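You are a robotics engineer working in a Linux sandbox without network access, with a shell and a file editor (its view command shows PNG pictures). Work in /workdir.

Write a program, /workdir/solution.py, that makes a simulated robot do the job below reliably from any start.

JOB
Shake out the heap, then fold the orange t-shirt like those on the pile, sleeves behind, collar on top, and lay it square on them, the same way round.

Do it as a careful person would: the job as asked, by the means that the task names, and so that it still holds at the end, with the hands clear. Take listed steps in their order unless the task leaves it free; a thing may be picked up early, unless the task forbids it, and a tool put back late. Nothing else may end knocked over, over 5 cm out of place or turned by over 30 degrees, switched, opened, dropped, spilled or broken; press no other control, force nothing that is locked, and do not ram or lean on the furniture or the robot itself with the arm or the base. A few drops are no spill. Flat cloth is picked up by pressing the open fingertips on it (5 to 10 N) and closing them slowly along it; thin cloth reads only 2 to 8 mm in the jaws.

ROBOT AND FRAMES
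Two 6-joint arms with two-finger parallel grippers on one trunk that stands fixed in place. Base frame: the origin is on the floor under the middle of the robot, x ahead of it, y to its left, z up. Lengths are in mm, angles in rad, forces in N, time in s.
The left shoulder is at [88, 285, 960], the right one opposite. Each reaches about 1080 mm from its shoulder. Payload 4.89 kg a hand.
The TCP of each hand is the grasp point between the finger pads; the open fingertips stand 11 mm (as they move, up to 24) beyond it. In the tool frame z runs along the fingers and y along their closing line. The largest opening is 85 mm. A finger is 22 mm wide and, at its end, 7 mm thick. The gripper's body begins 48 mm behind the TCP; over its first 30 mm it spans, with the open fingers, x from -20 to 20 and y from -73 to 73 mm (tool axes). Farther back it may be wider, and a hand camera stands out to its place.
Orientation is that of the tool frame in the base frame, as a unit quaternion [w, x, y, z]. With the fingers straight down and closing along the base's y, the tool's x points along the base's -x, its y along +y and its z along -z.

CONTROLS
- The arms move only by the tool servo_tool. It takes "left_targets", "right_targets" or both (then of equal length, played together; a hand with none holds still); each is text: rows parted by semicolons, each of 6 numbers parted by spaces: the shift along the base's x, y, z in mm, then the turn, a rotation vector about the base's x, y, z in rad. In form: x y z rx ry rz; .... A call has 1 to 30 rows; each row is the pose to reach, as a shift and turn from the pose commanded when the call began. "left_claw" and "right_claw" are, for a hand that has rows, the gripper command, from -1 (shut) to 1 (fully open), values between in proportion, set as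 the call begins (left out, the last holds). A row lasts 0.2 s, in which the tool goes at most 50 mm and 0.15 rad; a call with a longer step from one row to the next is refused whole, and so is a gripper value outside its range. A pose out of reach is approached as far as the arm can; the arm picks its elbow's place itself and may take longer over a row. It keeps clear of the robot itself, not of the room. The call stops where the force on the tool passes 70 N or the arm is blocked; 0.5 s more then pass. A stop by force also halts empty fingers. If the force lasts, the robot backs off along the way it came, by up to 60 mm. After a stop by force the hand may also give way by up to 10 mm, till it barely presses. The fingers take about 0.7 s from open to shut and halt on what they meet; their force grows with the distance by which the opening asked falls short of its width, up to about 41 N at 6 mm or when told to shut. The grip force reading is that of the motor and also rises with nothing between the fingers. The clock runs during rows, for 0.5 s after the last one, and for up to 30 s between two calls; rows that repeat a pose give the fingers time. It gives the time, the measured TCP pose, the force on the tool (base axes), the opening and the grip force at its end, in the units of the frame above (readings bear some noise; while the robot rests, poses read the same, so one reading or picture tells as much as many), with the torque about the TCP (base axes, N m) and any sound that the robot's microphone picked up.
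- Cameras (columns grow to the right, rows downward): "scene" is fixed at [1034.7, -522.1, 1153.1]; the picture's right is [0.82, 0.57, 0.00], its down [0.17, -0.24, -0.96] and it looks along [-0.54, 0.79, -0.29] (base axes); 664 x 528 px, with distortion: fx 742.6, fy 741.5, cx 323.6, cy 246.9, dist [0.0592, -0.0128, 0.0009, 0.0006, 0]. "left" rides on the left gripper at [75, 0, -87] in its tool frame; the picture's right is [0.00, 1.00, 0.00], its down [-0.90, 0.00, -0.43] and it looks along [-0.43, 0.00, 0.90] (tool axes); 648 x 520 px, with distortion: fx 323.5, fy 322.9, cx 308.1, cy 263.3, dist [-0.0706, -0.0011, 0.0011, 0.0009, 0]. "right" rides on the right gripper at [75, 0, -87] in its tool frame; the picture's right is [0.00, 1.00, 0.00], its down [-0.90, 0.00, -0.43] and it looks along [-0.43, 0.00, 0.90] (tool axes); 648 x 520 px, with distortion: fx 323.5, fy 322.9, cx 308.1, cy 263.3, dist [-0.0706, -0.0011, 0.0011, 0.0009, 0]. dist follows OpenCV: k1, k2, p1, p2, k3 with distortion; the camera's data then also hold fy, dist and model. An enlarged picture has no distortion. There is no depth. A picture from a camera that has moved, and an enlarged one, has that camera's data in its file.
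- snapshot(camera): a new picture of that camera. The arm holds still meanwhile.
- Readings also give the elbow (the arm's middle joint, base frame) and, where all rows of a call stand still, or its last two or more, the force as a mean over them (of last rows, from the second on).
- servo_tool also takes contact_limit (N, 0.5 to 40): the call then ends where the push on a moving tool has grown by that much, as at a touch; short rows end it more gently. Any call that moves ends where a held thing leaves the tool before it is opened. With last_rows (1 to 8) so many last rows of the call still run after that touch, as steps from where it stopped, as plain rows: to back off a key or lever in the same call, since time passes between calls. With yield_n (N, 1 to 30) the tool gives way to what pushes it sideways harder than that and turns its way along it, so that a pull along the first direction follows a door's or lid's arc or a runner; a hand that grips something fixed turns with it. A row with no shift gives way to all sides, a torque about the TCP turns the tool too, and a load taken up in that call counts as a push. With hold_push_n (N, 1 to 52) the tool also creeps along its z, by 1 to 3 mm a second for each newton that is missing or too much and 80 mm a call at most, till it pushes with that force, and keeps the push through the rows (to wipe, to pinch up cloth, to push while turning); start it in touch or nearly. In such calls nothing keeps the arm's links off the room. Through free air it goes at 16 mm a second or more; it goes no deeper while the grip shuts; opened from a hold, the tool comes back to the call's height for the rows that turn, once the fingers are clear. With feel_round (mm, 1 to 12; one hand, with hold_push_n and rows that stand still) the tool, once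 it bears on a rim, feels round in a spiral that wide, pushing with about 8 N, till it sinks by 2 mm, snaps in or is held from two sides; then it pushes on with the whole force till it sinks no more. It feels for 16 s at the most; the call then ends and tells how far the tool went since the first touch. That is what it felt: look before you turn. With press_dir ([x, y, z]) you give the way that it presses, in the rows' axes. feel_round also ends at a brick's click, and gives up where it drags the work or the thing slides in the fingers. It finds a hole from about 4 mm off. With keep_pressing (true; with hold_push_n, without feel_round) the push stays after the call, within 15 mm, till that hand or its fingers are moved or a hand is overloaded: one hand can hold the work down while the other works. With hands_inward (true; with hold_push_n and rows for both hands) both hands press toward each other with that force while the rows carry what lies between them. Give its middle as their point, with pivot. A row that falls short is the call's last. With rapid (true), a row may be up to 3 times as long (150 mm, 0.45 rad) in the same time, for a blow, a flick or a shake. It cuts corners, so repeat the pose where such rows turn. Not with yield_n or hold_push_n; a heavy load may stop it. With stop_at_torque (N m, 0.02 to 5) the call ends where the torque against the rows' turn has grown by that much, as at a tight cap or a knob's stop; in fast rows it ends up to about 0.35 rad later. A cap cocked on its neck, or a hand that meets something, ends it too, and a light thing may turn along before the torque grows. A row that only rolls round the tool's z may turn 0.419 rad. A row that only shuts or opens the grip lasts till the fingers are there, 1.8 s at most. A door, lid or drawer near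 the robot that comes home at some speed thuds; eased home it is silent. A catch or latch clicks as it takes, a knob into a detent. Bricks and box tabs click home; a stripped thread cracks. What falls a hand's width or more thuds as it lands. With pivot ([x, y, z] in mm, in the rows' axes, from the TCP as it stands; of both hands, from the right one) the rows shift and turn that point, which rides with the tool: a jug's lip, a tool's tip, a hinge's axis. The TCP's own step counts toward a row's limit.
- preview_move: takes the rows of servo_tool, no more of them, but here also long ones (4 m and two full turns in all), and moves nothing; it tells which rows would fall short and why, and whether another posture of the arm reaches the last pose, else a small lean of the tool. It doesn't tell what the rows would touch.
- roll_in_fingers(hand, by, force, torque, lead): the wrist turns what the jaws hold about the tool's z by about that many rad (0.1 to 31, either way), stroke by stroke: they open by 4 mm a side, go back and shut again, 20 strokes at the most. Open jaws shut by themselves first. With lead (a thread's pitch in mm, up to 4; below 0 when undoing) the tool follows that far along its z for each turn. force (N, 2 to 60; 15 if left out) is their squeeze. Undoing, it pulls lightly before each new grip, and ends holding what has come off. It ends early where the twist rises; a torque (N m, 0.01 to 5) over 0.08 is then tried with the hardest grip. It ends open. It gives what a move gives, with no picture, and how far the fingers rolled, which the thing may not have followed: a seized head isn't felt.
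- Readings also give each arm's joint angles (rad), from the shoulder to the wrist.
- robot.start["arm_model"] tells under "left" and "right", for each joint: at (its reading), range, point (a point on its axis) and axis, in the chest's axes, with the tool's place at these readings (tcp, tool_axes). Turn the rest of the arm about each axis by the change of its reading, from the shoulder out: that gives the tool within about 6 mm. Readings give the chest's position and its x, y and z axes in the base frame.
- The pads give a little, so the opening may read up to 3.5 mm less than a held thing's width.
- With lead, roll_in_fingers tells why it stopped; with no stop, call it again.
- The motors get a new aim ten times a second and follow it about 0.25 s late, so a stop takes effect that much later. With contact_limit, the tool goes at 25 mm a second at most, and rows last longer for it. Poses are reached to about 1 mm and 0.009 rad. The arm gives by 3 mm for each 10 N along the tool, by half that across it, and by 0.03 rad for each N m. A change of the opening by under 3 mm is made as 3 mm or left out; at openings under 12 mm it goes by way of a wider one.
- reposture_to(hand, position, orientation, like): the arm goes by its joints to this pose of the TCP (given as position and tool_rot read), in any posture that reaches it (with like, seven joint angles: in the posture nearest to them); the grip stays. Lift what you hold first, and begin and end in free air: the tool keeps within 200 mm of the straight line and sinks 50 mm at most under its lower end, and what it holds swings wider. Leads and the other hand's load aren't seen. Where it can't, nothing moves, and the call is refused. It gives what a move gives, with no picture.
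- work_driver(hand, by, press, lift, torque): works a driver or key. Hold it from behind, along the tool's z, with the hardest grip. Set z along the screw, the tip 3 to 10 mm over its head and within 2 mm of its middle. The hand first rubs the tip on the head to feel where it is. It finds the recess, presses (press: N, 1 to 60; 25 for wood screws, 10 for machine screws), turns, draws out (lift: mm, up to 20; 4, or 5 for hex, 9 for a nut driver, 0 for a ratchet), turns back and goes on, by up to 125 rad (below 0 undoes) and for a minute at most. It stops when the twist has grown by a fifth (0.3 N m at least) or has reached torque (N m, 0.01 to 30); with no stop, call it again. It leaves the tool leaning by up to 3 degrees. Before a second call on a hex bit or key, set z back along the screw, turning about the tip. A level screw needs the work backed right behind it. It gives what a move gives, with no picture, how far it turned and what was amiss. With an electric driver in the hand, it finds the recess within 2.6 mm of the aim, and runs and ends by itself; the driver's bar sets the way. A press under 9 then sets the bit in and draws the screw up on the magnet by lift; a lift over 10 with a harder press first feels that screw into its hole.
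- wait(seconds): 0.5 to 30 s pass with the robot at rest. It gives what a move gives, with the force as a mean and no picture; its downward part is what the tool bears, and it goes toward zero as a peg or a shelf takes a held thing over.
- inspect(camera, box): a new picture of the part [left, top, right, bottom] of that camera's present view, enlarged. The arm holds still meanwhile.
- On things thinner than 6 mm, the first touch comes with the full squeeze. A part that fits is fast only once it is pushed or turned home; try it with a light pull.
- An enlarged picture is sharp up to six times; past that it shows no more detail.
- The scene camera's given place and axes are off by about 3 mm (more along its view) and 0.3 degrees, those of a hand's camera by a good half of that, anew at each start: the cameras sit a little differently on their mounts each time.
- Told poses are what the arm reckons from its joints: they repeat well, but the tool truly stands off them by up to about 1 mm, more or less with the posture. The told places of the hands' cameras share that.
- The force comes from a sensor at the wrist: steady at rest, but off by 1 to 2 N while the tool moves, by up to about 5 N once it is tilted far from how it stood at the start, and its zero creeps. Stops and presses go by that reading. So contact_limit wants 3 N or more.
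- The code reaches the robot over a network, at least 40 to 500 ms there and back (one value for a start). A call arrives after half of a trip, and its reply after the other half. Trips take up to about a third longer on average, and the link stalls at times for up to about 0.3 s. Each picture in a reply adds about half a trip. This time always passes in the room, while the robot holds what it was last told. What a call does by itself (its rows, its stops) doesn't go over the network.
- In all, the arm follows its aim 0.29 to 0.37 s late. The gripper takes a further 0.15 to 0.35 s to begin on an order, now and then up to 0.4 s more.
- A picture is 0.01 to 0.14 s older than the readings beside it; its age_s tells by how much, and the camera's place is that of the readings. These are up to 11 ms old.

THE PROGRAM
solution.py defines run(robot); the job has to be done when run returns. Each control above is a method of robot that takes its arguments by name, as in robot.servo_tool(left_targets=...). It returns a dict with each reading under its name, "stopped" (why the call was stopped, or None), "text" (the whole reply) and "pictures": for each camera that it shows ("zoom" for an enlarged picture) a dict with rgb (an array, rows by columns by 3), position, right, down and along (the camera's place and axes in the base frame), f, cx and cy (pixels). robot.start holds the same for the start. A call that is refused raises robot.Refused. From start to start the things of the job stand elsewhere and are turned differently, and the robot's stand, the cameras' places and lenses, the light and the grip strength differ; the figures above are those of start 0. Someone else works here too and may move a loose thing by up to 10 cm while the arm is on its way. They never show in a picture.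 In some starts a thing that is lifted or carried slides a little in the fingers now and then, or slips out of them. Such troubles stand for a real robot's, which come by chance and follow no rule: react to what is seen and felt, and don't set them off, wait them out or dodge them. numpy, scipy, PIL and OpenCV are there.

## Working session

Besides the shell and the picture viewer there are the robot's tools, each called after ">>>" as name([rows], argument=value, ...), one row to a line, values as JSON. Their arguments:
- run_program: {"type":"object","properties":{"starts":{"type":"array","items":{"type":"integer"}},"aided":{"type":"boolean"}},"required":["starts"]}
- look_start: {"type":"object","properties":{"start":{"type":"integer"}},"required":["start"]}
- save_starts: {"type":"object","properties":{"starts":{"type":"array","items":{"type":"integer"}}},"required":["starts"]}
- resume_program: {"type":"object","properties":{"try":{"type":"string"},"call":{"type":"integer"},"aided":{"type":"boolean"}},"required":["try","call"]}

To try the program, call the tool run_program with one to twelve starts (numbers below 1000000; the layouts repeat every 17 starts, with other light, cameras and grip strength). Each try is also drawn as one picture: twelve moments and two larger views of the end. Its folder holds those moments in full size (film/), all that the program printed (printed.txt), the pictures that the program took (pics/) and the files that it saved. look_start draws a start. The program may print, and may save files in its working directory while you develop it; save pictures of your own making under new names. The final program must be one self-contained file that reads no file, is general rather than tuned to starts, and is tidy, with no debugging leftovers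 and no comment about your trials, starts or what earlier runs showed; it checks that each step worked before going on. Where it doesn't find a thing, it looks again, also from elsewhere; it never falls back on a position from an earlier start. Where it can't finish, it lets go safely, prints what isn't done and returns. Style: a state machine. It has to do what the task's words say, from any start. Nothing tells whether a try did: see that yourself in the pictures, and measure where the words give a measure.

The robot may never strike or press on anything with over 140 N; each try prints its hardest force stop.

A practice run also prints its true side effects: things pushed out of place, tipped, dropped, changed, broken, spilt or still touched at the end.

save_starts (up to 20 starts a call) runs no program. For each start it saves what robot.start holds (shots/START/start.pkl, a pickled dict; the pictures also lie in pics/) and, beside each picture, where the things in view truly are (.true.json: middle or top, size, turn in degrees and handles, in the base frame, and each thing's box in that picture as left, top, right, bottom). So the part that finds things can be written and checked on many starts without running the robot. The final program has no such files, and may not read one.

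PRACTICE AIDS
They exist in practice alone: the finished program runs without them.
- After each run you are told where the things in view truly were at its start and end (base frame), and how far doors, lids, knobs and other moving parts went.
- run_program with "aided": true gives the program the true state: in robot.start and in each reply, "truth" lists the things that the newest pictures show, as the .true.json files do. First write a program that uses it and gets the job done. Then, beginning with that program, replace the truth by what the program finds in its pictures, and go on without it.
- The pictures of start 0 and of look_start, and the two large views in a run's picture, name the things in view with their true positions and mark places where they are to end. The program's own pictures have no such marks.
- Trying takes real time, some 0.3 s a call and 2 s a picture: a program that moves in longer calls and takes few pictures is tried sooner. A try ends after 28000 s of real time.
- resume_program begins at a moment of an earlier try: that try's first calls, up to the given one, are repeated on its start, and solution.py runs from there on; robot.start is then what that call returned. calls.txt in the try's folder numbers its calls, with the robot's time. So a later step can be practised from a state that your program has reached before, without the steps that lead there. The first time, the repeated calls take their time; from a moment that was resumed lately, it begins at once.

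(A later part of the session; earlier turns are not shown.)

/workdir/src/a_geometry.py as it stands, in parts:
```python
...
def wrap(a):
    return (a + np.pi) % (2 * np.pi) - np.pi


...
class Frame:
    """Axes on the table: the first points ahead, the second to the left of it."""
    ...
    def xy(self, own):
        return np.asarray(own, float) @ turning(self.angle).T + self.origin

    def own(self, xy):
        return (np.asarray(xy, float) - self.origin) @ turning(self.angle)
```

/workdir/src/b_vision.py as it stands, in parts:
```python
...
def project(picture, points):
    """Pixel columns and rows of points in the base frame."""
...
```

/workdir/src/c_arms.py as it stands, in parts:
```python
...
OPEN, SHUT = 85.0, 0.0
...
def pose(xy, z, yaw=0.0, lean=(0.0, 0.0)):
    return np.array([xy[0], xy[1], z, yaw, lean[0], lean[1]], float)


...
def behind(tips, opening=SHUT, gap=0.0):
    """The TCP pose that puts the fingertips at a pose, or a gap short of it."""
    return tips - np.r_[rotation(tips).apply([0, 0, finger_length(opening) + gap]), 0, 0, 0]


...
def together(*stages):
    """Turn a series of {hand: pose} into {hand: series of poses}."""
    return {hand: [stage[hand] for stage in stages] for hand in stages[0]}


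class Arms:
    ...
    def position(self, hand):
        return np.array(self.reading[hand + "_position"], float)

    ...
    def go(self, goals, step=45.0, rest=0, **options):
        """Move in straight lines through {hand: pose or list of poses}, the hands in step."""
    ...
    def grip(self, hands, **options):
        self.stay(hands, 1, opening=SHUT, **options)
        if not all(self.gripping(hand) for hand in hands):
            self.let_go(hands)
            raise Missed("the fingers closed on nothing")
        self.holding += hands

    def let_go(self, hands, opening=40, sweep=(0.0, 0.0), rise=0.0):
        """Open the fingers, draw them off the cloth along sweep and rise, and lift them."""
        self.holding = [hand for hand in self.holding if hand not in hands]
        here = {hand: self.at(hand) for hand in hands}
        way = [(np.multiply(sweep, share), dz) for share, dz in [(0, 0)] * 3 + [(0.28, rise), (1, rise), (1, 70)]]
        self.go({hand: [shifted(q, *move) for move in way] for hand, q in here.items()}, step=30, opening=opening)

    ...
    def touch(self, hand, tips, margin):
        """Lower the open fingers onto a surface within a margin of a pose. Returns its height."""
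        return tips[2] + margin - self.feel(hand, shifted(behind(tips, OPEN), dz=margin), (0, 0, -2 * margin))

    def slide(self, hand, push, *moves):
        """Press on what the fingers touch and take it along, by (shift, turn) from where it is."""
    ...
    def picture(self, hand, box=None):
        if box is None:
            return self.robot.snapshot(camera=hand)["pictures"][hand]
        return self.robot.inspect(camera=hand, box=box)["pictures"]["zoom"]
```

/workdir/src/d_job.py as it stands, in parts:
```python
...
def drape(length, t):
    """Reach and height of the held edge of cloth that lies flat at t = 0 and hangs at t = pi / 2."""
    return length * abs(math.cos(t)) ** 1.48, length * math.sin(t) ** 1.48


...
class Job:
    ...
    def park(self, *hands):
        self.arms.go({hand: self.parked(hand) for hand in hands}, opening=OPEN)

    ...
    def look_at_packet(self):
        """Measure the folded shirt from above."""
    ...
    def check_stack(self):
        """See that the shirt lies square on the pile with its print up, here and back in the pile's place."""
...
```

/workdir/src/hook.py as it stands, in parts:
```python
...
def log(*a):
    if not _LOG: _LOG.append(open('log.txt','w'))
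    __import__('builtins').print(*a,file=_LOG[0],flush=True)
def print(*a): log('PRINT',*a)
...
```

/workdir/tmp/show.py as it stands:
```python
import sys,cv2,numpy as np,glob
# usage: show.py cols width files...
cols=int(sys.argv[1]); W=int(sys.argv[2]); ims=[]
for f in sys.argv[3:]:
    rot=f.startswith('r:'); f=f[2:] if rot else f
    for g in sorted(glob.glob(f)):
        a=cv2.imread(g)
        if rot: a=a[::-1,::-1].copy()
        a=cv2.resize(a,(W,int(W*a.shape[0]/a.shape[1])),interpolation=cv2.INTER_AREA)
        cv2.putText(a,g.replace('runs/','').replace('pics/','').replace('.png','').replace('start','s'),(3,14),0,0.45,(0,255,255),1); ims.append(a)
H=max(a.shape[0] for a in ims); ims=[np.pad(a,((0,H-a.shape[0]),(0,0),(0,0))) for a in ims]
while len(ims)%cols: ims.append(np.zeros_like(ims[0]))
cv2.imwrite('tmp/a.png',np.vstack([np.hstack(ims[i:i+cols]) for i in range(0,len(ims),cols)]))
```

View /workdir/tmp/a.png

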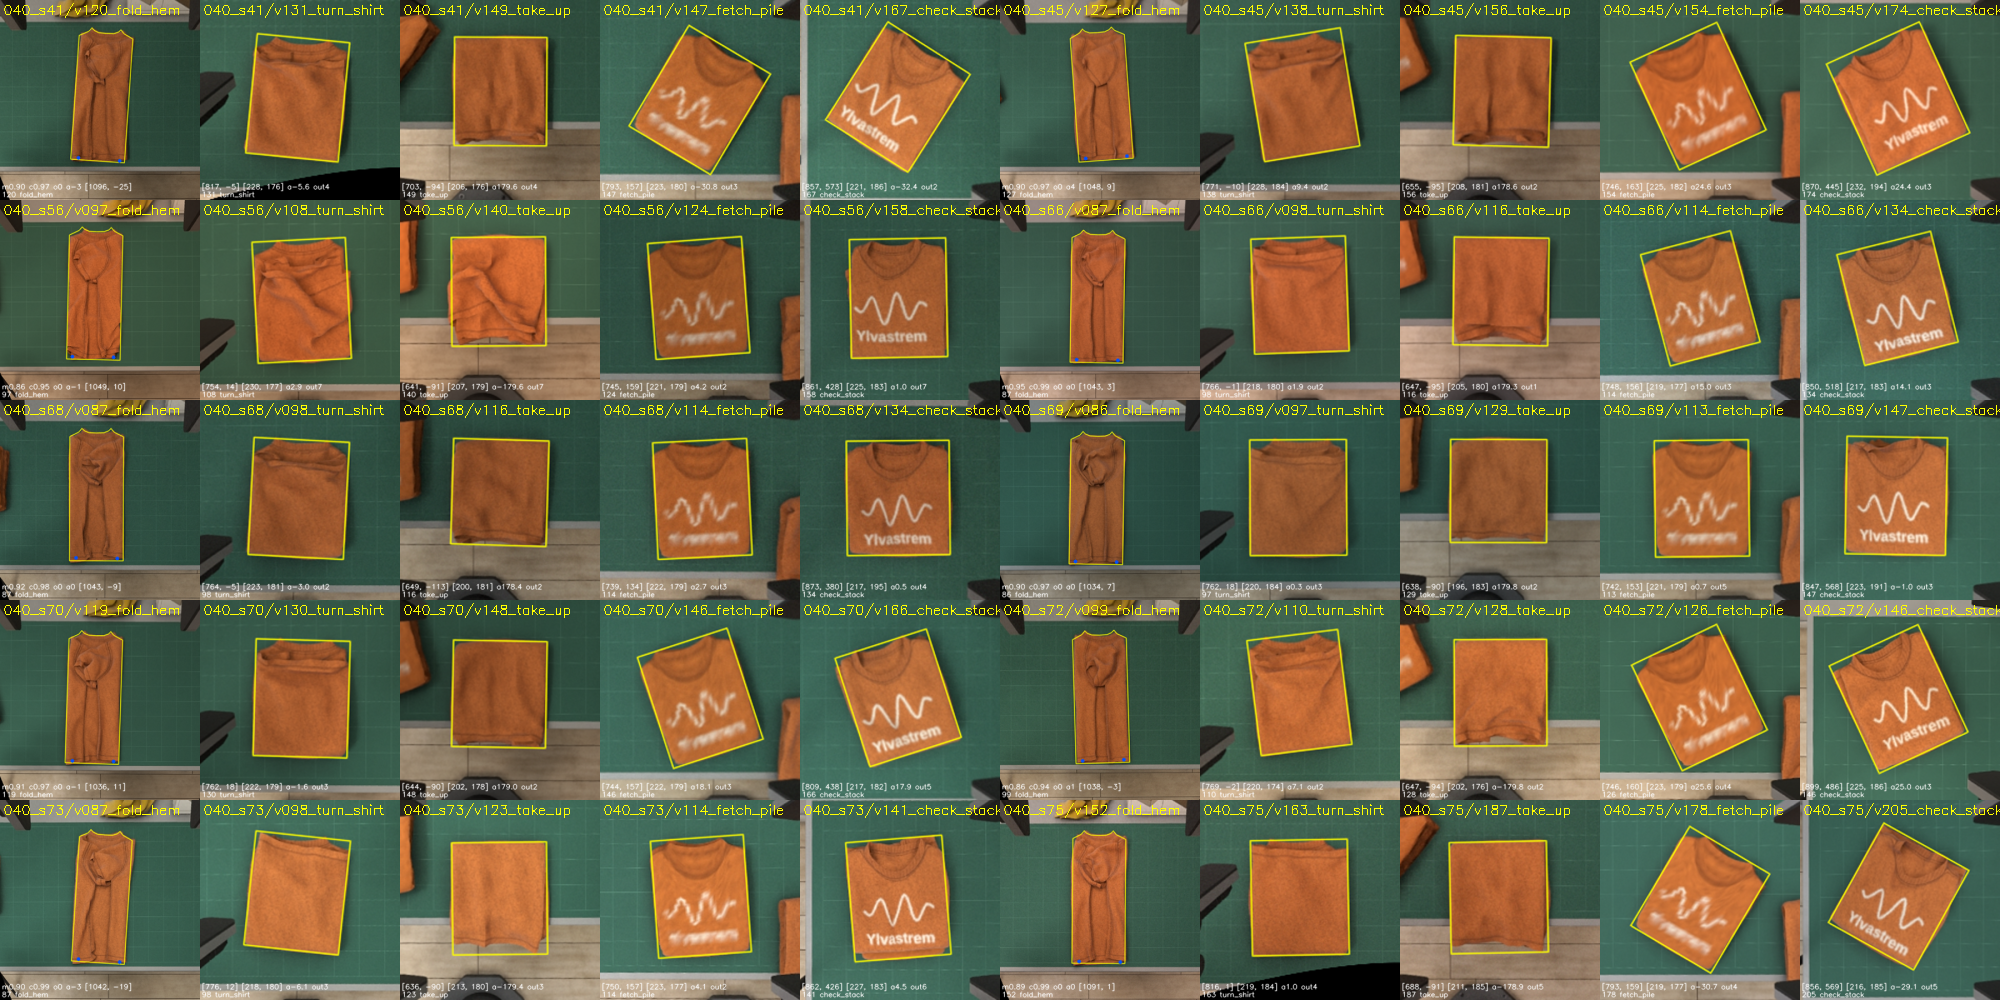

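```bash
cd /workdir; sed -i 's/^\(        print("collar".*\)$/\1  #DEV/; s/^\(        print("print at".*\)$/\1  #DEV/' src/d_job.py
cat > tmp/mk.sh <<'E'
#!/bin/bash
# mk.sh 'python settings' | mk.sh final
cd /workdir; cat src/a_geometry.py src/b_vision.py src/c_arms.py src/d_job.py > solution.py
if [ "$1" != final ]; then cat src/hook.py >> solution.py; [ -n "$2" ] && cat $2 >> solution.py; echo "$1" >> solution.py; else sed -i '/#DEV$/d' solution.py; fi
python3 -c "import solution"
E
mkdir -p keep; cp -r src keep/src_040; ls shots/3 shots/3/pics; ls runs | tr '\n' ' '; python3 tmp/show.py 3 660 'shots/3/pics/*.png' 'shots/6/pics/*.png'; cat shots/3/pics/*scene.true.json | head -c 2500
```

```text
shots/3:
pics
start.pkl

shots/3/pics:
000_left.json
000_left.png
000_left.true.json
000_right.json
000_right.png
000_right.true.json
000_scene.json
000_scene.png
000_scene.true.json
002_start0 003_start0 003_start2 003_start5 003_start8 004_start0 004_start11 004_start12 004_start15 004_start16 004_start2 004_start5 004_start8 005_start0 005_start1 005_start10 005_start11 005_start12 005_start13 005_start15 005_start2 005_start4 005_start5 005_start8 005_start9 006_start9 007_start10 008_start9 009_start9 010_start9 011_start9 012_start9 013_start9 014_start9 015_start9 016_start9 017_start9 018_start9 019_start0 019_start1 019_start10 019_start11 019_start12 019_start13 019_start14 019_start4 019_start5 019_start7 019_start8 019_start9 020_start24 020_start26 021_start17 021_start18 021_start19 021_start21 021_start22 021_start25 021_start27 021_start29 021_start32 022_start32 023_start32 024_start32 025_start32 026_start32 027_start32 028_start32 029_start34 029_start35 029_start36 029_start38 029_start41 029_start42 029_start43 029_start46 030_start46 031_start46 032_start35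 032_start39 032_start41 032_start44 032_start45 032_start47 032_start48 032_start50 033_start35 034_start35 035_start35 036_start39 036_start41 036_start45 036_start47 036_start52 036_start56 036_start60 036_start66 037_start39 038_start39 039_start39 039_start41 039_start45 039_start47 039_start56 039_start61 039_start66 039_start67 040_start41 040_start45 040_start56 040_start66 040_start68 040_start69 040_start70 040_start72 040_start73 040_start75 {"time_s": 0.0, "things": [{"name": "orange t-shirt", "centre": [828.0, 271.0, 762.0], "corners": [[720.0, 215.0, 733.0], [764.0, 178.0, 734.0], [952.0, 302.0, 738.0], [886.0, 363.0, 732.0]], "top_z": 841.0, "own_corners": [[822.0, 192.0, 731.0], [824.0, 265.0, 731.0], [933.0, 306.0, 731.0], [744.0, 228.0, 731.0]], "lies_open": 0.21, "neck": [863.0, 351.0, 735.0], "box": [333, 337, 567, 521]}, {"name": "folded orange t-shirt", "centre": [552.0, 276.0, 761.0], "size": [189.0, 229.0, 21.0], "yaw": 0.0, "tilt": 0, "foot_top_z": [751.0, 772.0], "box": [256, 285, 442, 361]}, {"name": "folded orange t-shirt", "centre": [561.0, 286.0, 740.0], "size": [189.0, 229.0, 21.0], "yaw": -2.0, "tilt": 0, "foot_top_z": [728.0, 752.0], "box": [266, 334, 413, 377]}]}
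```

View /workdir/tmp/a.png

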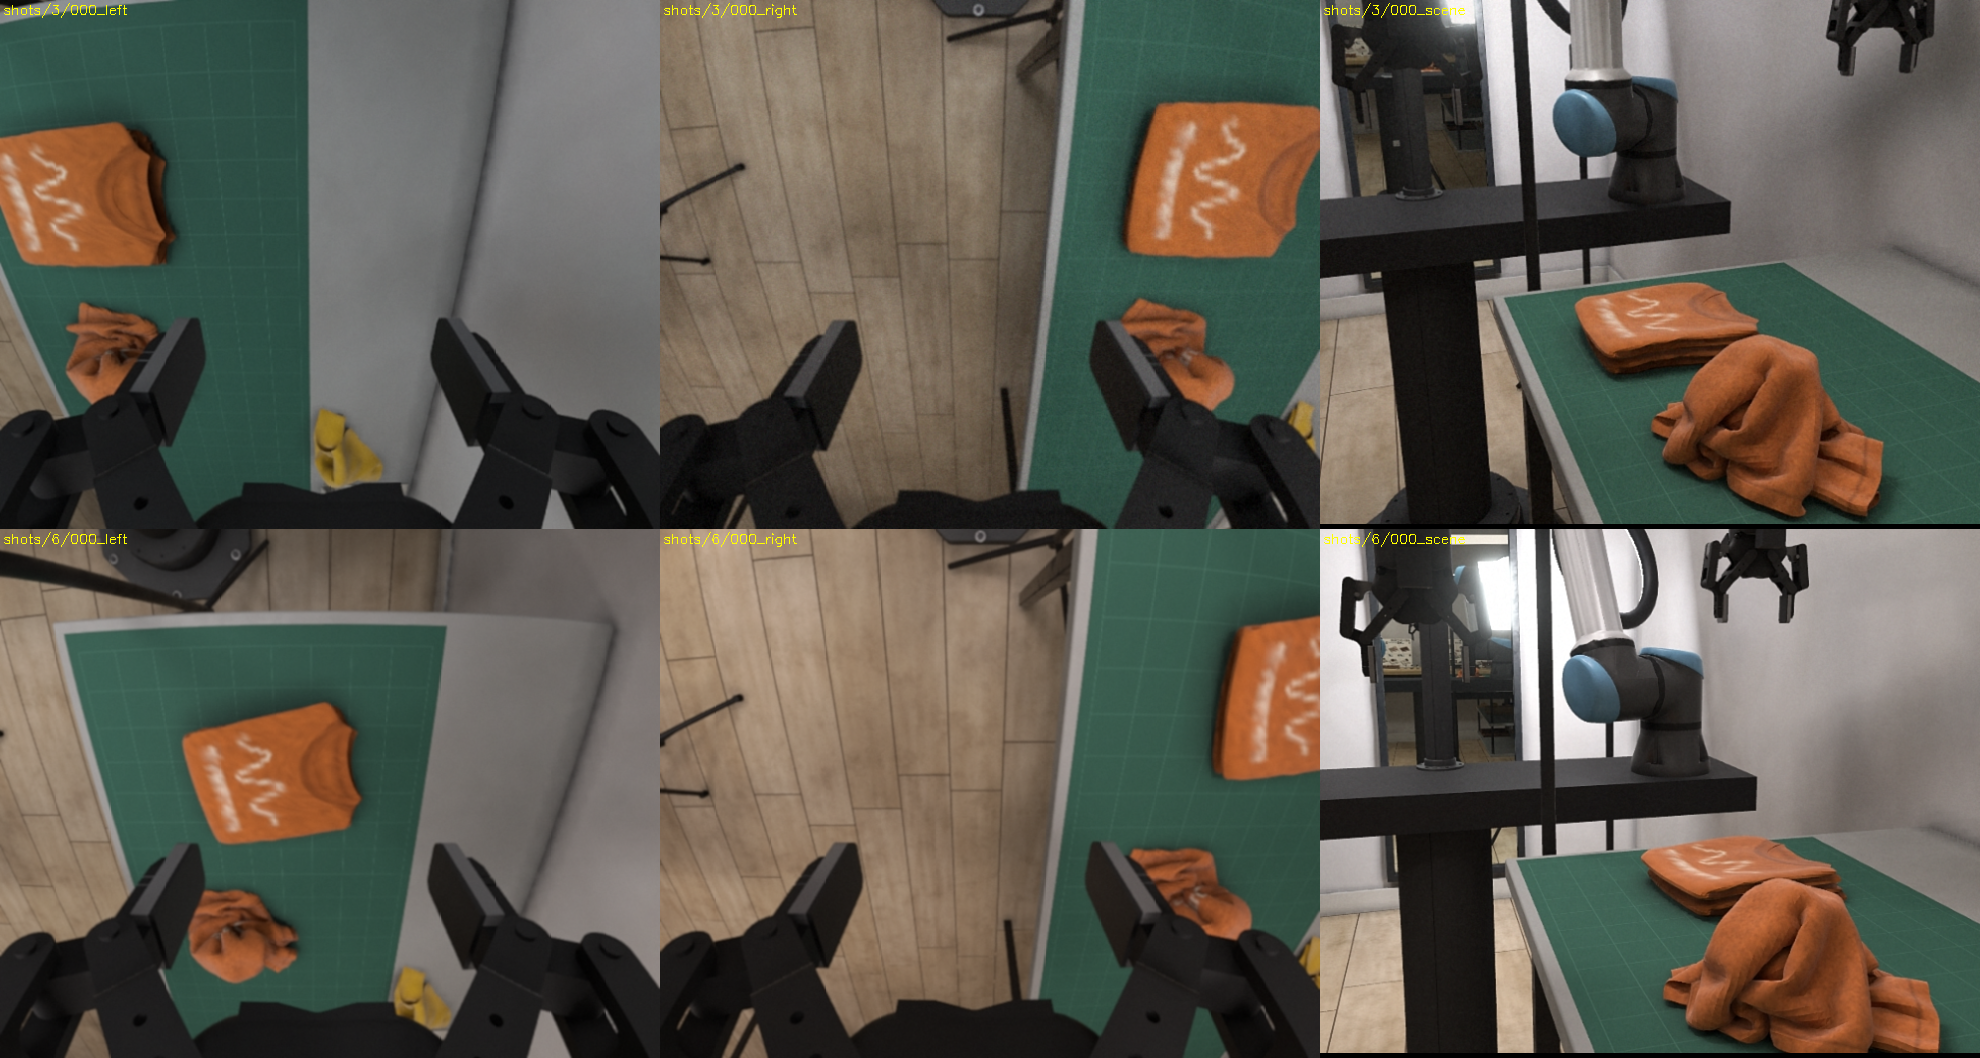

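```bash
cd /workdir; ls -la dev tmp | head -100; cat tmp/ex4.py; python3 -c "
import pickle
s=pickle.load(open('shots/3/start.pkl','rb'))
import pprint; pprint.pprint(s['arm_model']['left']); print(s['text'][:900])"
```

```text
dev:
total 52
drwxr-xr-x  2 agent agent  4096 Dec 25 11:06 .
drwxr-xr-x 10 agent agent  4096 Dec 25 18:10 ..
-rw-r--r--  1 agent agent  6991 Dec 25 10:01 base.py
-rw-r--r--  1 agent agent  1769 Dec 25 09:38 base0.py
-rw-r--r--  1 agent agent  5921 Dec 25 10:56 exp.py
-rw-r--r--  1 agent agent 10607 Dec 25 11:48 exp2.py
-rw-r--r--  1 agent agent   474 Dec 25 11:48 run.py
-rw-r--r--  1 agent agent  4769 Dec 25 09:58 see.py

tmp:
total 19504
drwxr-xr-x  2 agent agent    4096 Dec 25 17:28 .
drwxr-xr-x 10 agent agent    4096 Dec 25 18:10 ..
-rw-r--r--  1 agent agent 2693874 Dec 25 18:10 a.png
-rw-r--r--  1 agent agent 2263812 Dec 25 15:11 a1.png
-rw-r--r--  1 agent agent 1627106 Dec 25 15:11 a2.png
-rw-r--r--  1 agent agent 2162630 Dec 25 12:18 b.png
-rw-r--r--  1 agent agent     416 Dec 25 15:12 big.py
-rw-r--r--  1 agent agent    1023 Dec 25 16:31 blank.png
-rw-r--r--  1 agent agent 1733133 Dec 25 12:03 c.png
-rw-r--r--  1 agent agent    1355 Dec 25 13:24 ex1.py
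-rw-r--r--  1 agent agent    2436 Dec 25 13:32 ex2.py
-rw-r--r--  1 agent agent    1273 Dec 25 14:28 ex3.py
-rw-r--r--  1 agent agent    1402 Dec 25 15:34 ex4.py
-rw-r--r--  1 agent agent    1043 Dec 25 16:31 ex5.py
-rw-r--r--  1 agent agent    1385 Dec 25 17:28 flat.py
-rw-r--r--  1 agent agent     825 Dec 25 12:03 heaps.py
-rw-r--r--  1 agent agent    1295 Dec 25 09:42 lay.py
-rw-r--r--  1 agent agent    3700 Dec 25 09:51 load.txt
-rw-r--r--  1 agent agent 2893369 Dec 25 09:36 m_left.png
-rw-r--r--  1 agent agent 2955138 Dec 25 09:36 m_right.png
-rw-r--r--  1 agent agent 3523975 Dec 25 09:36 m_scene.png
-rwxr-xr-x  1 agent agent     335 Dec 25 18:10 mk.sh
-rw-r--r--  1 agent agent    1045 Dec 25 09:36 mont.py
-rw-r--r--  1 agent agent     334 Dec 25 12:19 off.py
-rwxr-xr-x  1 agent agent     289 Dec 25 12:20 rep.sh
-rw-r--r--  1 agent agent     765 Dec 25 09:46 show.py
-rw-r--r--  1 agent agent    1122 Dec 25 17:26 strips.py
-rwxr-xr-x  1 agent agent     685 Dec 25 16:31 sum.sh
-rw-r--r--  1 agent agent     487 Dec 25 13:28 t1.py
-rw-r--r--  1 agent agent     452 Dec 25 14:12 t2.py
-rw-r--r--  1 agent agent     261 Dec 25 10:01 t3.py
-rw-r--r--  1 agent agent     243 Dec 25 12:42 x.py
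-rw-r--r--  1 agent agent     326 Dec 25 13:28 zoom.py
def zoom(job, p, name, r=55):
    pic0=SCENE[0] or job.arms.picture('scene'); SCENE[0]=pic0
    u,v=project(pic0,np.array(p,float)); u=int(np.clip(u,r,663-r)); v=int(np.clip(v,r,527-r))
    z=job.arms.picture('scene',[u-r,v-int(r*.8),u+r,v+int(r*.8)]); cv2.imwrite('z%03d_%s.png'%(_N[0],name),z['rgb'][:,:,::-1])
SCENE=[None]
def EXTRA(job,state):
    arms=job.arms; go=arms.go; grip=arms.grip
    def g(*a,**k):
        r=go(*a,**k); p=arms.position('right')
        if p[2]<800 and not arms.holding and arms.at('right')[4]>0.8: hand(job)
        elif arms.holding and p[2]>950 and p[1]>0: zoom(job,(arms.position('left')+p)/2-[0,0,90],'hang',130)
        return r
    arms.go=g
    while job.take_up()==job.take_up: pass
    hand(job)
    lg=arms.let_go
    def let_go(hands,opening=40,sweep=(0,0),rise=0):
        at=np.r_[job.pile.xy((30,0)),800]
        zoom(job,at,'laid',100); arms.holding=[]
        arms.stay(HANDS,3,opening=26); zoom(job,at,'open',100)
        for d,z in SW:
            arms.go({h:shifted(arms.at(h),d*job.pile.ahead,z) for h in HANDS},step=30); zoom(job,at,'sweep',100)
        arms.go({h:shifted(arms.at(h),dz=70) for h in HANDS}); zoom(job,at,'free',100)
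    arms.let_go=let_go
    job.stack(); arms.go=go; arms.let_go=lg
    return job.check_stack

def hand(job):
    z=job.arms.picture('right',[170,200,450,460]); cv2.imwrite('z%03d_hand.png'%_N[0],z['rgb'][:,:,::-1])
{'at': [-0.60179, -0.01414, 0.0, 1.76732, 1.75388, 1.57115, -0.60144],
 'axis': [[0.0, 0.0, -1.0],
          [-0.5661, 0.8243, 0.0],
          [0.0, 0.0, 0.0],
          [-0.5661, 0.8243, 0.0],
          [0.5661, -0.8243, 0.0],
          [0.8243, 0.5661, 0.0006],
          [-0.0003, -0.0007, 1.0]],
 'point': [[60.0, 420.0, 0.0],
           [138.1, 306.2, 0.0],
           [138.1, 306.2, 0.0],
           [59.0, 410.8, 425.0],
           [376.8, 629.1, 353.8],
           [448.7, 524.4, 353.8],
           [531.2, 581.1, 253.9]],
 'range': [[-2.96706, 2.96706],
           [-1.65806, 1.95477],
           [0.0, 0.0],
           [0.03491, 2.86234],
           [-1.15192, 4.76475],
           [-2.96706, 2.96706],
           [-3.05433, 3.05433]],
 'slides': [False, False, False, False, False, False, False],
 'tcp': [531.2, 581.2, 111.8],
 'tool_axes': [[-1.0, -0.0003, -0.0003],
               [-0.0003, 1.0, 0.0007],
               [0.0003, 0.0007, -1.0]]}
time_s: 0.0
left_position: [531.2, 581.2, 1071.9]
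left_tool_rot: [0.0, 0.0, 1.0, 0.0]
left_contact_force: [0.0, 0.0, 0.0]
left_ft_torque: [0.0, 0.0, 0.0]
left_grip_width: 85.3
left_grasp_force: 0.0
left_joint angles: [-0.602, -0.014, 0.0, 1.768, 1.754, 1.571, -0.602]
left_elbow: [58.9, 411.0, 1384.9]
right_position: [560.8, -17.5, 1040.3]
right_tool_rot: [0.001, 0.0, 1.0, 0.0]
right_contact_force: [0.0, 0.0, 0.0]
right_ft_torque: [0.0, 0.0, 0.0]
right_grip_width: 85.3
right_grasp_force: 0.2
right_joint angles: [0.468, 0.346, 0.0, 1.426, 1.772, 1.571, 0.468]
right_elbow: [185.1, -349.1, 1360.1]
chest position: [0.2, 0.0, 959.9]
chest axes: [[1.0, 0.0, 0.0], [0.0, 1.0, 0.0], [0.0, 0.0, 1.0]]
```

```bash
cd /workdir; ls runs/040_start68/*.pkl; sed -n '/== turn_shirt/,$p' runs/040_start68/log.txt | cut -c1-150; cat tmp/show.py
```

```text
runs/040_start68/state_0_survey.pkl
runs/040_start68/state_104_fetch_pile.pkl
runs/040_start68/state_112_fetch_pile.pkl
runs/040_start68/state_114_take_up.pkl
runs/040_start68/state_120_stack.pkl
runs/040_start68/state_125_check_stack.pkl
runs/040_start68/state_127_return_stack.pkl
runs/040_start68/state_132_check_stack.pkl
runs/040_start68/state_15_find_end.pkl
runs/040_start68/state_17_pick_up.pkl
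runs/040_start68/state_21_shake_out.pkl
runs/040_start68/state_25_draw_out.pkl
runs/040_start68/state_35_judge.pkl
runs/040_start68/state_37_pick_up.pkl
runs/040_start68/state_3_measure.pkl
runs/040_start68/state_41_shake_out.pkl
runs/040_start68/state_45_draw_out.pkl
runs/040_start68/state_56_judge.pkl
runs/040_start68/state_58_spread.pkl
runs/040_start68/state_67_judge.pkl
runs/040_start68/state_69_fold_side.pkl
runs/040_start68/state_77_fold_side.pkl
runs/040_start68/state_85_fold_hem.pkl
runs/040_start68/state_96_turn_shirt.pkl
== turn_shirt (after call 96) table 730.2 top 771.4 {1: 88.72001103885347, -1: 89.1059947526432}
97 r1158 t233  L[560, 360, 950] y0.00 l0.00 F[1, 0, 0] w85.2 R[781, 44, 1053] y1.57 l0.34 F[0, 0, 0] w85.2
   box [764, -5] [223, 181] a-3.0 out2
99 r1162 t236  R[765, -5, 787] y1.52 l0.00 F[0, 0, 0] w85.2
100 r1184 t238 (right hand): the force on the tool changed by as much as was a R[764, -4, 749] y1.52 l0.00 F[0, 0, 2] w85.2
101 r1199 t240  R[764, -4, 749] y1.52 l0.00 F[0, 0, 2] w85.2
102 r1281 t246  R[707, -110, 749] y-1.63 l0.01 F[1, 0, 3] w85.2
103 r1294 t248  R[637, -110, 749] y-1.64 l0.00 F[1, 0, 3] w85.2
104 r1302 t249  R[636, -110, 817] y-1.64 l0.00 F[0, 0, 0] w85.2
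== fetch_pile (after call 104) table 730.2 top 771.4 {1: 88.72001103885347, -1: 89.1059947526432}
105 r1304 t253  L[869, 329, 1066] y-1.57 l0.27 F[0, 0, -1] w85.2 R[560, -401, 950] y0.01 l0.00 F[0, 0, 0] w85.2
   fit m0.90 c0.98 o0 a1 [983, 381]
   box [871, 378] [221, 179] a2.2 out3
107 r1306 t255  L[871, 377, 815] y-1.54 l0.01 F[0, 0, 0] w85.2
108 r1308 t257 (left hand): the force on the tool changed by as much as was as L[871, 378, 782] y-1.53 l0.00 F[0, 0, 0] w85.2
109 r1310 t259  L[871, 377, 776] y-1.53 l0.00 F[-2, 0, 9] w85.6
110 r1312 t260  L[871, 377, 776] y-1.53 l0.00 F[-3, 0, 13] w85.6
111 r1318 t264  L[738, 134, 775] y-1.53 l0.01 F[3, 6, 13] w86.4
112 r1319 t265  L[736, 132, 838] y-1.53 l0.00 F[0, 0, 0] w85.2
== fetch_pile (after call 112) table 730.2 top 771.4 {1: 88.72001103885347, -1: 89.1059947526432}
113 r1321 t267  L[739, 90, 1066] y-1.57 l0.27 F[0, 0, -2] w85.2 R[560, -400, 950] y-0.00 l0.00 F[0, 0, 0] w85.2
   fit m0.91 c0.98 o0 a2 [851, 139]
   box [739, 134] [222, 179] a2.7 out3
== take_up (after call 114) table 730.2 top 771.4 {1: 88.72001103885347, -1: 89.1059947526432}
115 r1324 t271  L[560, 359, 950] y0.00 l0.00 F[0, 0, 0] w85.2 R[636, -62, 1051] y1.57 l0.27 F[0, -1, 0] w85.2
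   box [649, -113] [200, 181] a178.4 out2
117 r1332 t276  L[584, -39, 723] y-1.60 l1.05 F[-1, -3, 0] w85.2 R[580, -182, 722] y1.54 l1.05 F[3, 4, 0] w85.2
118 r1342 t278  L[576, -39, 774] y-1.60 l1.05 F[0, -2, -1] w85.2 R[572, -183, 774] y1.54 l1.05 F[3, 4, -1] w85.2
119 r1352 t280  L[556, -38, 761] y-1.60 l1.05 F[0, -3, -1] w39.6 R[551, -182, 761] y1.54 l1.05 F[3, 4, 0] w40.4
120 r1363 t282  L[556, -38, 761] y-1.60 l1.05 F[0, -2, -1] w5.6 R[551, -182, 761] y1.54 l1.04 F[3, 4, 0] w5.6
== stack (after call 120) table 730.2 top 771.4 {1: 88.72001103885347, -1: 89.1059947526432}
121 r1397 t286  L[721, -40, 1014] y-1.60 l0.00 F[0, 0, 0] w5.2 R[717, -190, 1015] y1.55 l0.01 F[0, 1, 0] w5.2
122 r1406 t287  L[722, -34, 1015] y-1.60 l0.00 F[0, -2, 0] w5.2 R[717, -196, 1015] y1.54 l0.00 F[0, 3, 0] w5.2
123 r1426 t290  L[635, 210, 1012] y-1.52 l0.50 F[1, 0, 0] w5.2 R[642, 49, 1011] y1.62 l0.50 F[0, 1, 0] w5.2
124 r1455 t294  L[801, 217, 816] y-1.51 l0.11 F[0, -1, 3] w5.2 R[808, 57, 816] y1.62 l0.10 F[0, 2, 2] w5.2
125 r1475 t296  L[850, 220, 884] y-1.51 l0.10 F[0, 1, 0] w26.4 R[859, 59, 886] y1.63 l0.12 F[0, 1, 0] w26.0
== check_stack (after call 125) table 730.2 top 771.4 {1: 88.72001103885347, -1: 89.1059947526432}
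126 r1480 t300  L[740, 85, 1088] y-1.58 l0.27 F[0, 0, -1] w85.2 R[559, -400, 950] y0.00 l0.00 F[0, 0, 0] w84.8
   box [739, 138] [217, 196] a0.9 out4
PRINT print at -53 1
== return_stack (after call 127) table 730.2 top 771.4 {1: 88.72001103885347, -1: 89.1059947526432}
128 r1483 t302  L[739, 138, 836] y-1.52 l0.00 F[0, 0, 0] w85.2
129 r1498 t305 (left hand): the force on the tool changed by as much as was as L[739, 138, 791] y-1.52 l0.00 F[0, 1, 2] w85.2
130 r1510 t306  L[739, 138, 788] y-1.52 l0.00 F[-2, 1, 11] w85.6
131 r1546 t310  L[874, 382, 788] y-1.52 l0.01 F[-3, -6, 15] w85.6
132 r1555 t311  L[874, 385, 851] y-1.52 l0.00 F[0, 0, 0] w85.2
== check_stack (after call 132) table 730.2 top 771.4 {1: 88.72001103885347, -1: 89.1059947526432}
133 r1557 t314  L[871, 329, 1088] y-1.57 l0.27 F[0, 0, 0] w85.2 R[560, -400, 950] y0.00 l0.00 F[0, 0, 0] w84.8
   box [873, 380] [217, 195] a0.5 out4
PRINT print at -52 1
135 r1559 t317  L[560, 359, 950] y-0.00 l0.00 F[0, 0, 0] w85.2 R[560, -400, 950] y0.00 l0.01 F[0, 0, 0] w84.8
PRINT Done: the shirt lies folded on the pile.
import sys,cv2,numpy as np,glob
# usage: show.py cols width files...
cols=int(sys.argv[1]); W=int(sys.argv[2]); ims=[]
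for f in sys.argv[3:]:
    rot=f.startswith('r:'); f=f[2:] if rot else f
    for g in sorted(glob.glob(f)):
        a=cv2.imread(g)
        if rot: a=a[::-1,::-1].copy()
        a=cv2.resize(a,(W,int(W*a.shape[0]/a.shape[1])),interpolation=cv2.INTER_AREA)
        cv2.putText(a,g.replace('runs/','').replace('pics/','').replace('.png','').replace('start','s'),(3,14),0,0.45,(0,255,255),1); ims.append(a)
H=max(a.shape[0] for a in ims); ims=[np.pad(a,((0,H-a.shape[0]),(0,0),(0,0))) for a in ims]
while len(ims)%cols: ims.append(np.zeros_like(ims[0]))
cv2.imwrite('tmp/a.png',np.vstack([np.hstack(ims[i:i+cols]) for i in range(0,len(ims),cols)]))
```

```bash
cd /workdir; cat > tmp/ex6.py <<'E'
def zoom(job, p, name, r=55):
    pic0=SCENE[0] or job.arms.picture('scene'); SCENE[0]=pic0
    u,v=project(pic0,np.array(p,float)); u=int(np.clip(u,r,663-r)); v=int(np.clip(v,r,527-r))
    z=job.arms.picture('scene',[u-r,v-int(r*.8),u+r,v+int(r*.8)]); cv2.imwrite('z%03d_%s.png'%(_N[0],name),z['rgb'][:,:,::-1])
SCENE=[None]
def EXTRA(self,state):
    arms=self.arms; hand='left'
    box=self.look_at_packet(); self.length=box.length
    goal=self.bench.xy((self.rim-OV+box.length/2,0)); turn=wrap(self.bench.angle-box.angle)
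    arms.touch("right", pose(box.origin, self.table + 22, box.angle + np.pi / 2), 24)
    arms.slide("right", 3, (goal-box.origin, turn)); self.where=goal
    box=self.look_at_packet(); away=box.ahead
    self.park('right')
    grips=Frame(box.origin+away*(self.rim-6-self.bench.own(box.origin)[0]),box.angle)
    def lower_tips(back, height, opening=OPEN, lean=1.05):
        return {hand: behind(pose(grips.xy((opening / 2 * math.cos(lean) - back, 0)), self.table + height + opening / 2 * math.sin(lean), grips.angle - np.pi / 2, lean * away), opening)}
    arms.go(together(lower_tips(58, 90, lean=0.8), lower_tips(58, -50), lower_tips(0, -50)), opening=OPEN)
    arms.go(together(lower_tips(0, -26), lower_tips(2, -8), lower_tips(2, 2)), step=15)
    arms.go(lower_tips(2, 2, 40), step=10, rest=1, opening=40)
    arms.grip([hand]); zoom(self,np.r_[box.origin,750],'grip',130)
    length=grips.own(box.origin)[0]+box.length/2-5
    log('length',length)
    top=self.pile_top+length+45
    def tips(xy,z,yaw,lean): return behind(pose(xy,z,yaw,lean))
    y0=grips.angle-np.pi/2
    rise=[tips(grips.xy((length + 7 - drape(length, t)[0] - 10 * t, 0)), self.table + 20 + drape(length, t)[1], y0, (1.05-0.5*t)*away) for t in np.linspace(0, np.pi / 2, 6)[1:]]
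    arms.go({hand:rise+[tips(grips.xy((length-25,0)),top,y0,(0,0))]},step=30,rest=2)
    zoom(self,arms.position(hand)-[0,0,110],'hang',150)
    pile=self.pile; y1=pile.angle+np.pi/2; end=self.length/2
    arms.go({hand:tips(pile.xy((end-START,0)),top,y1,(0,0))},step=30,rest=3)
    zoom(self,arms.position(hand)-[0,0,130],'over',120)
    ts=np.linspace(1.45,0,8)
    path=[tips(pile.xy((end-START*t/1.45-drape(length,t)[0],0)),self.pile_top+16+drape(length,t)[1]-DROP*t,y1,(1.0-0.65*t)*pile.ahead) for t in ts]
    arms.go({hand:path[:4]},step=25); zoom(self,np.r_[pile.origin,850],'half',110)
    arms.go({hand:path[4:]},step=25); zoom(self,np.r_[pile.origin,800],'laid',100)
    arms.let_go([hand],30,sweep=-50*pile.ahead)
    zoom(self,np.r_[pile.origin,800],'free',100)
    _STATE[0]='check_stack'
    try: self.check_stack()
    except Trouble as t: log(t)
E
tmp/mk.sh "RESUME='/workdir/runs/040_start68/state_96_turn_shirt.pkl'; OV=28; START=5; DROP=7" tmp/ex6.py
```

```text
(no output)
```

>>> resume_program(try="040_start68", call=96)

```text
start 68: the program ran to its end; ended at 288 s after 29 calls; force stops 0; side effects: none; picture: runs/041_start68/film.png
truly, at the start (base frame, mm): orange t-shirt middle [836.0, 146.0, 762.0], its own corners (two of the hem, then the upper outer ends) [[758.0, 130.0, 731.0], [829.0, 148.0, 731.0], [898.0, 55.0, 731.0], [771.0, 214.0, 731.0]], the middle of its top edge [922.0, 134.0, 735.0], 20% lying open; folded orange t-shirt middle [872.0, 374.0, 761.0], turned -88.0 degrees; folded orange t-shirt middle [883.0, 368.0, 740.0], turned -91.0 degrees
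truly, at the end (base frame, mm): orange t-shirt middle [863.0, 380.0, 791.0], its own corners (two of the hem, then the upper outer ends) [[920.0, 463.0, 775.0], [899.0, 337.0, 773.0], [913.0, 416.0, 802.0], [906.0, 354.0, 782.0]], the middle of its top edge [981.0, 368.0, 781.0], 25% lying open; folded orange t-shirt middle [872.0, 374.0, 761.0], turned -88.0 degrees; folded orange t-shirt middle [883.0, 368.0, 740.0], turned -91.0 degrees
```

```bash
cd /workdir; cut -c1-150 runs/041_start68/log.txt; python3 tmp/show.py 4 480 'runs/041_start68/z*.png' 'runs/041_start68/v*.png'
```

```text
97 r685 t233  L[560, 360, 950] y0.00 l0.00 F[0, 0, 0] w85.2 R[781, 44, 1053] y1.57 l0.34 F[0, 0, -1] w85.2
   box [763, -5] [221, 181] a-3.1 out3
99 r689 t236  R[763, -6, 788] y1.51 l0.01 F[0, 0, 0] w85.2
100 r699 t238 (right hand): the force on the tool changed by as much as was a R[763, -6, 749] y1.52 l0.00 F[0, 0, 3] w85.2
101 r707 t240  R[763, -6, 749] y1.52 l0.00 F[0, 0, 3] w85.2
102 r721 t242  R[662, -20, 749] y1.57 l0.00 F[1, 0, 3] w85.2
103 r727 t243  R[660, -21, 818] y1.57 l0.00 F[0, 0, 0] w85.2
104 r728 t245  L[560, 360, 950] y0.00 l0.00 F[0, 0, 0] w85.2 R[661, 29, 1052] y1.57 l0.28 F[0, 0, 0] w85.2
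   box [663, -19] [222, 182] a-0.2 out3
106 r732 t248  R[560, -400, 950] y0.00 l0.01 F[0, 0, 0] w85.2
107 r737 t253  L[584, -18, 722] y-1.57 l1.05 F[0, -3, 0] w85.2
108 r742 t255  L[581, -19, 775] y-1.57 l1.05 F[0, -3, -1] w85.2
109 r748 t257  L[561, -19, 760] y-1.57 l1.05 F[0, -2, -1] w39.6
110 r755 t258  L[561, -19, 760] y-1.57 l1.04 F[0, -2, -1] w3.6
length 197.0285987554965
113 r781 t263  L[744, -20, 1037] y-1.57 l0.01 F[0, 0, 0] w3.6
115 r811 t270  L[975, 381, 1037] y1.60 l0.22 F[0, -1, -1] w3.6
117 r827 t272  L[857, 378, 928] y1.61 l0.46 F[0, -1, 0] w3.6
119 r846 t275  L[764, 374, 801] y1.60 l1.01 F[0, -2, 1] w3.6
121 r862 t278  L[714, 372, 870] y1.60 l1.01 F[0, -3, -1] w29.6
123 r866 t285  L[870, 329, 1088] y-1.57 l0.27 F[0, 0, -1] w85.2 R[560, -400, 950] y0.00 l0.00 F[0, 0, 0] w85.2
   box [871, 382] [240, 179] a2.3 out9
PRINT print at -39 2
125 r868 t288  L[559, 359, 950] y-0.01 l0.01 F[0, 0, 0] w85.2 R[560, -401, 950] y0.00 l0.00 F[0, 0, 0] w85.2
```

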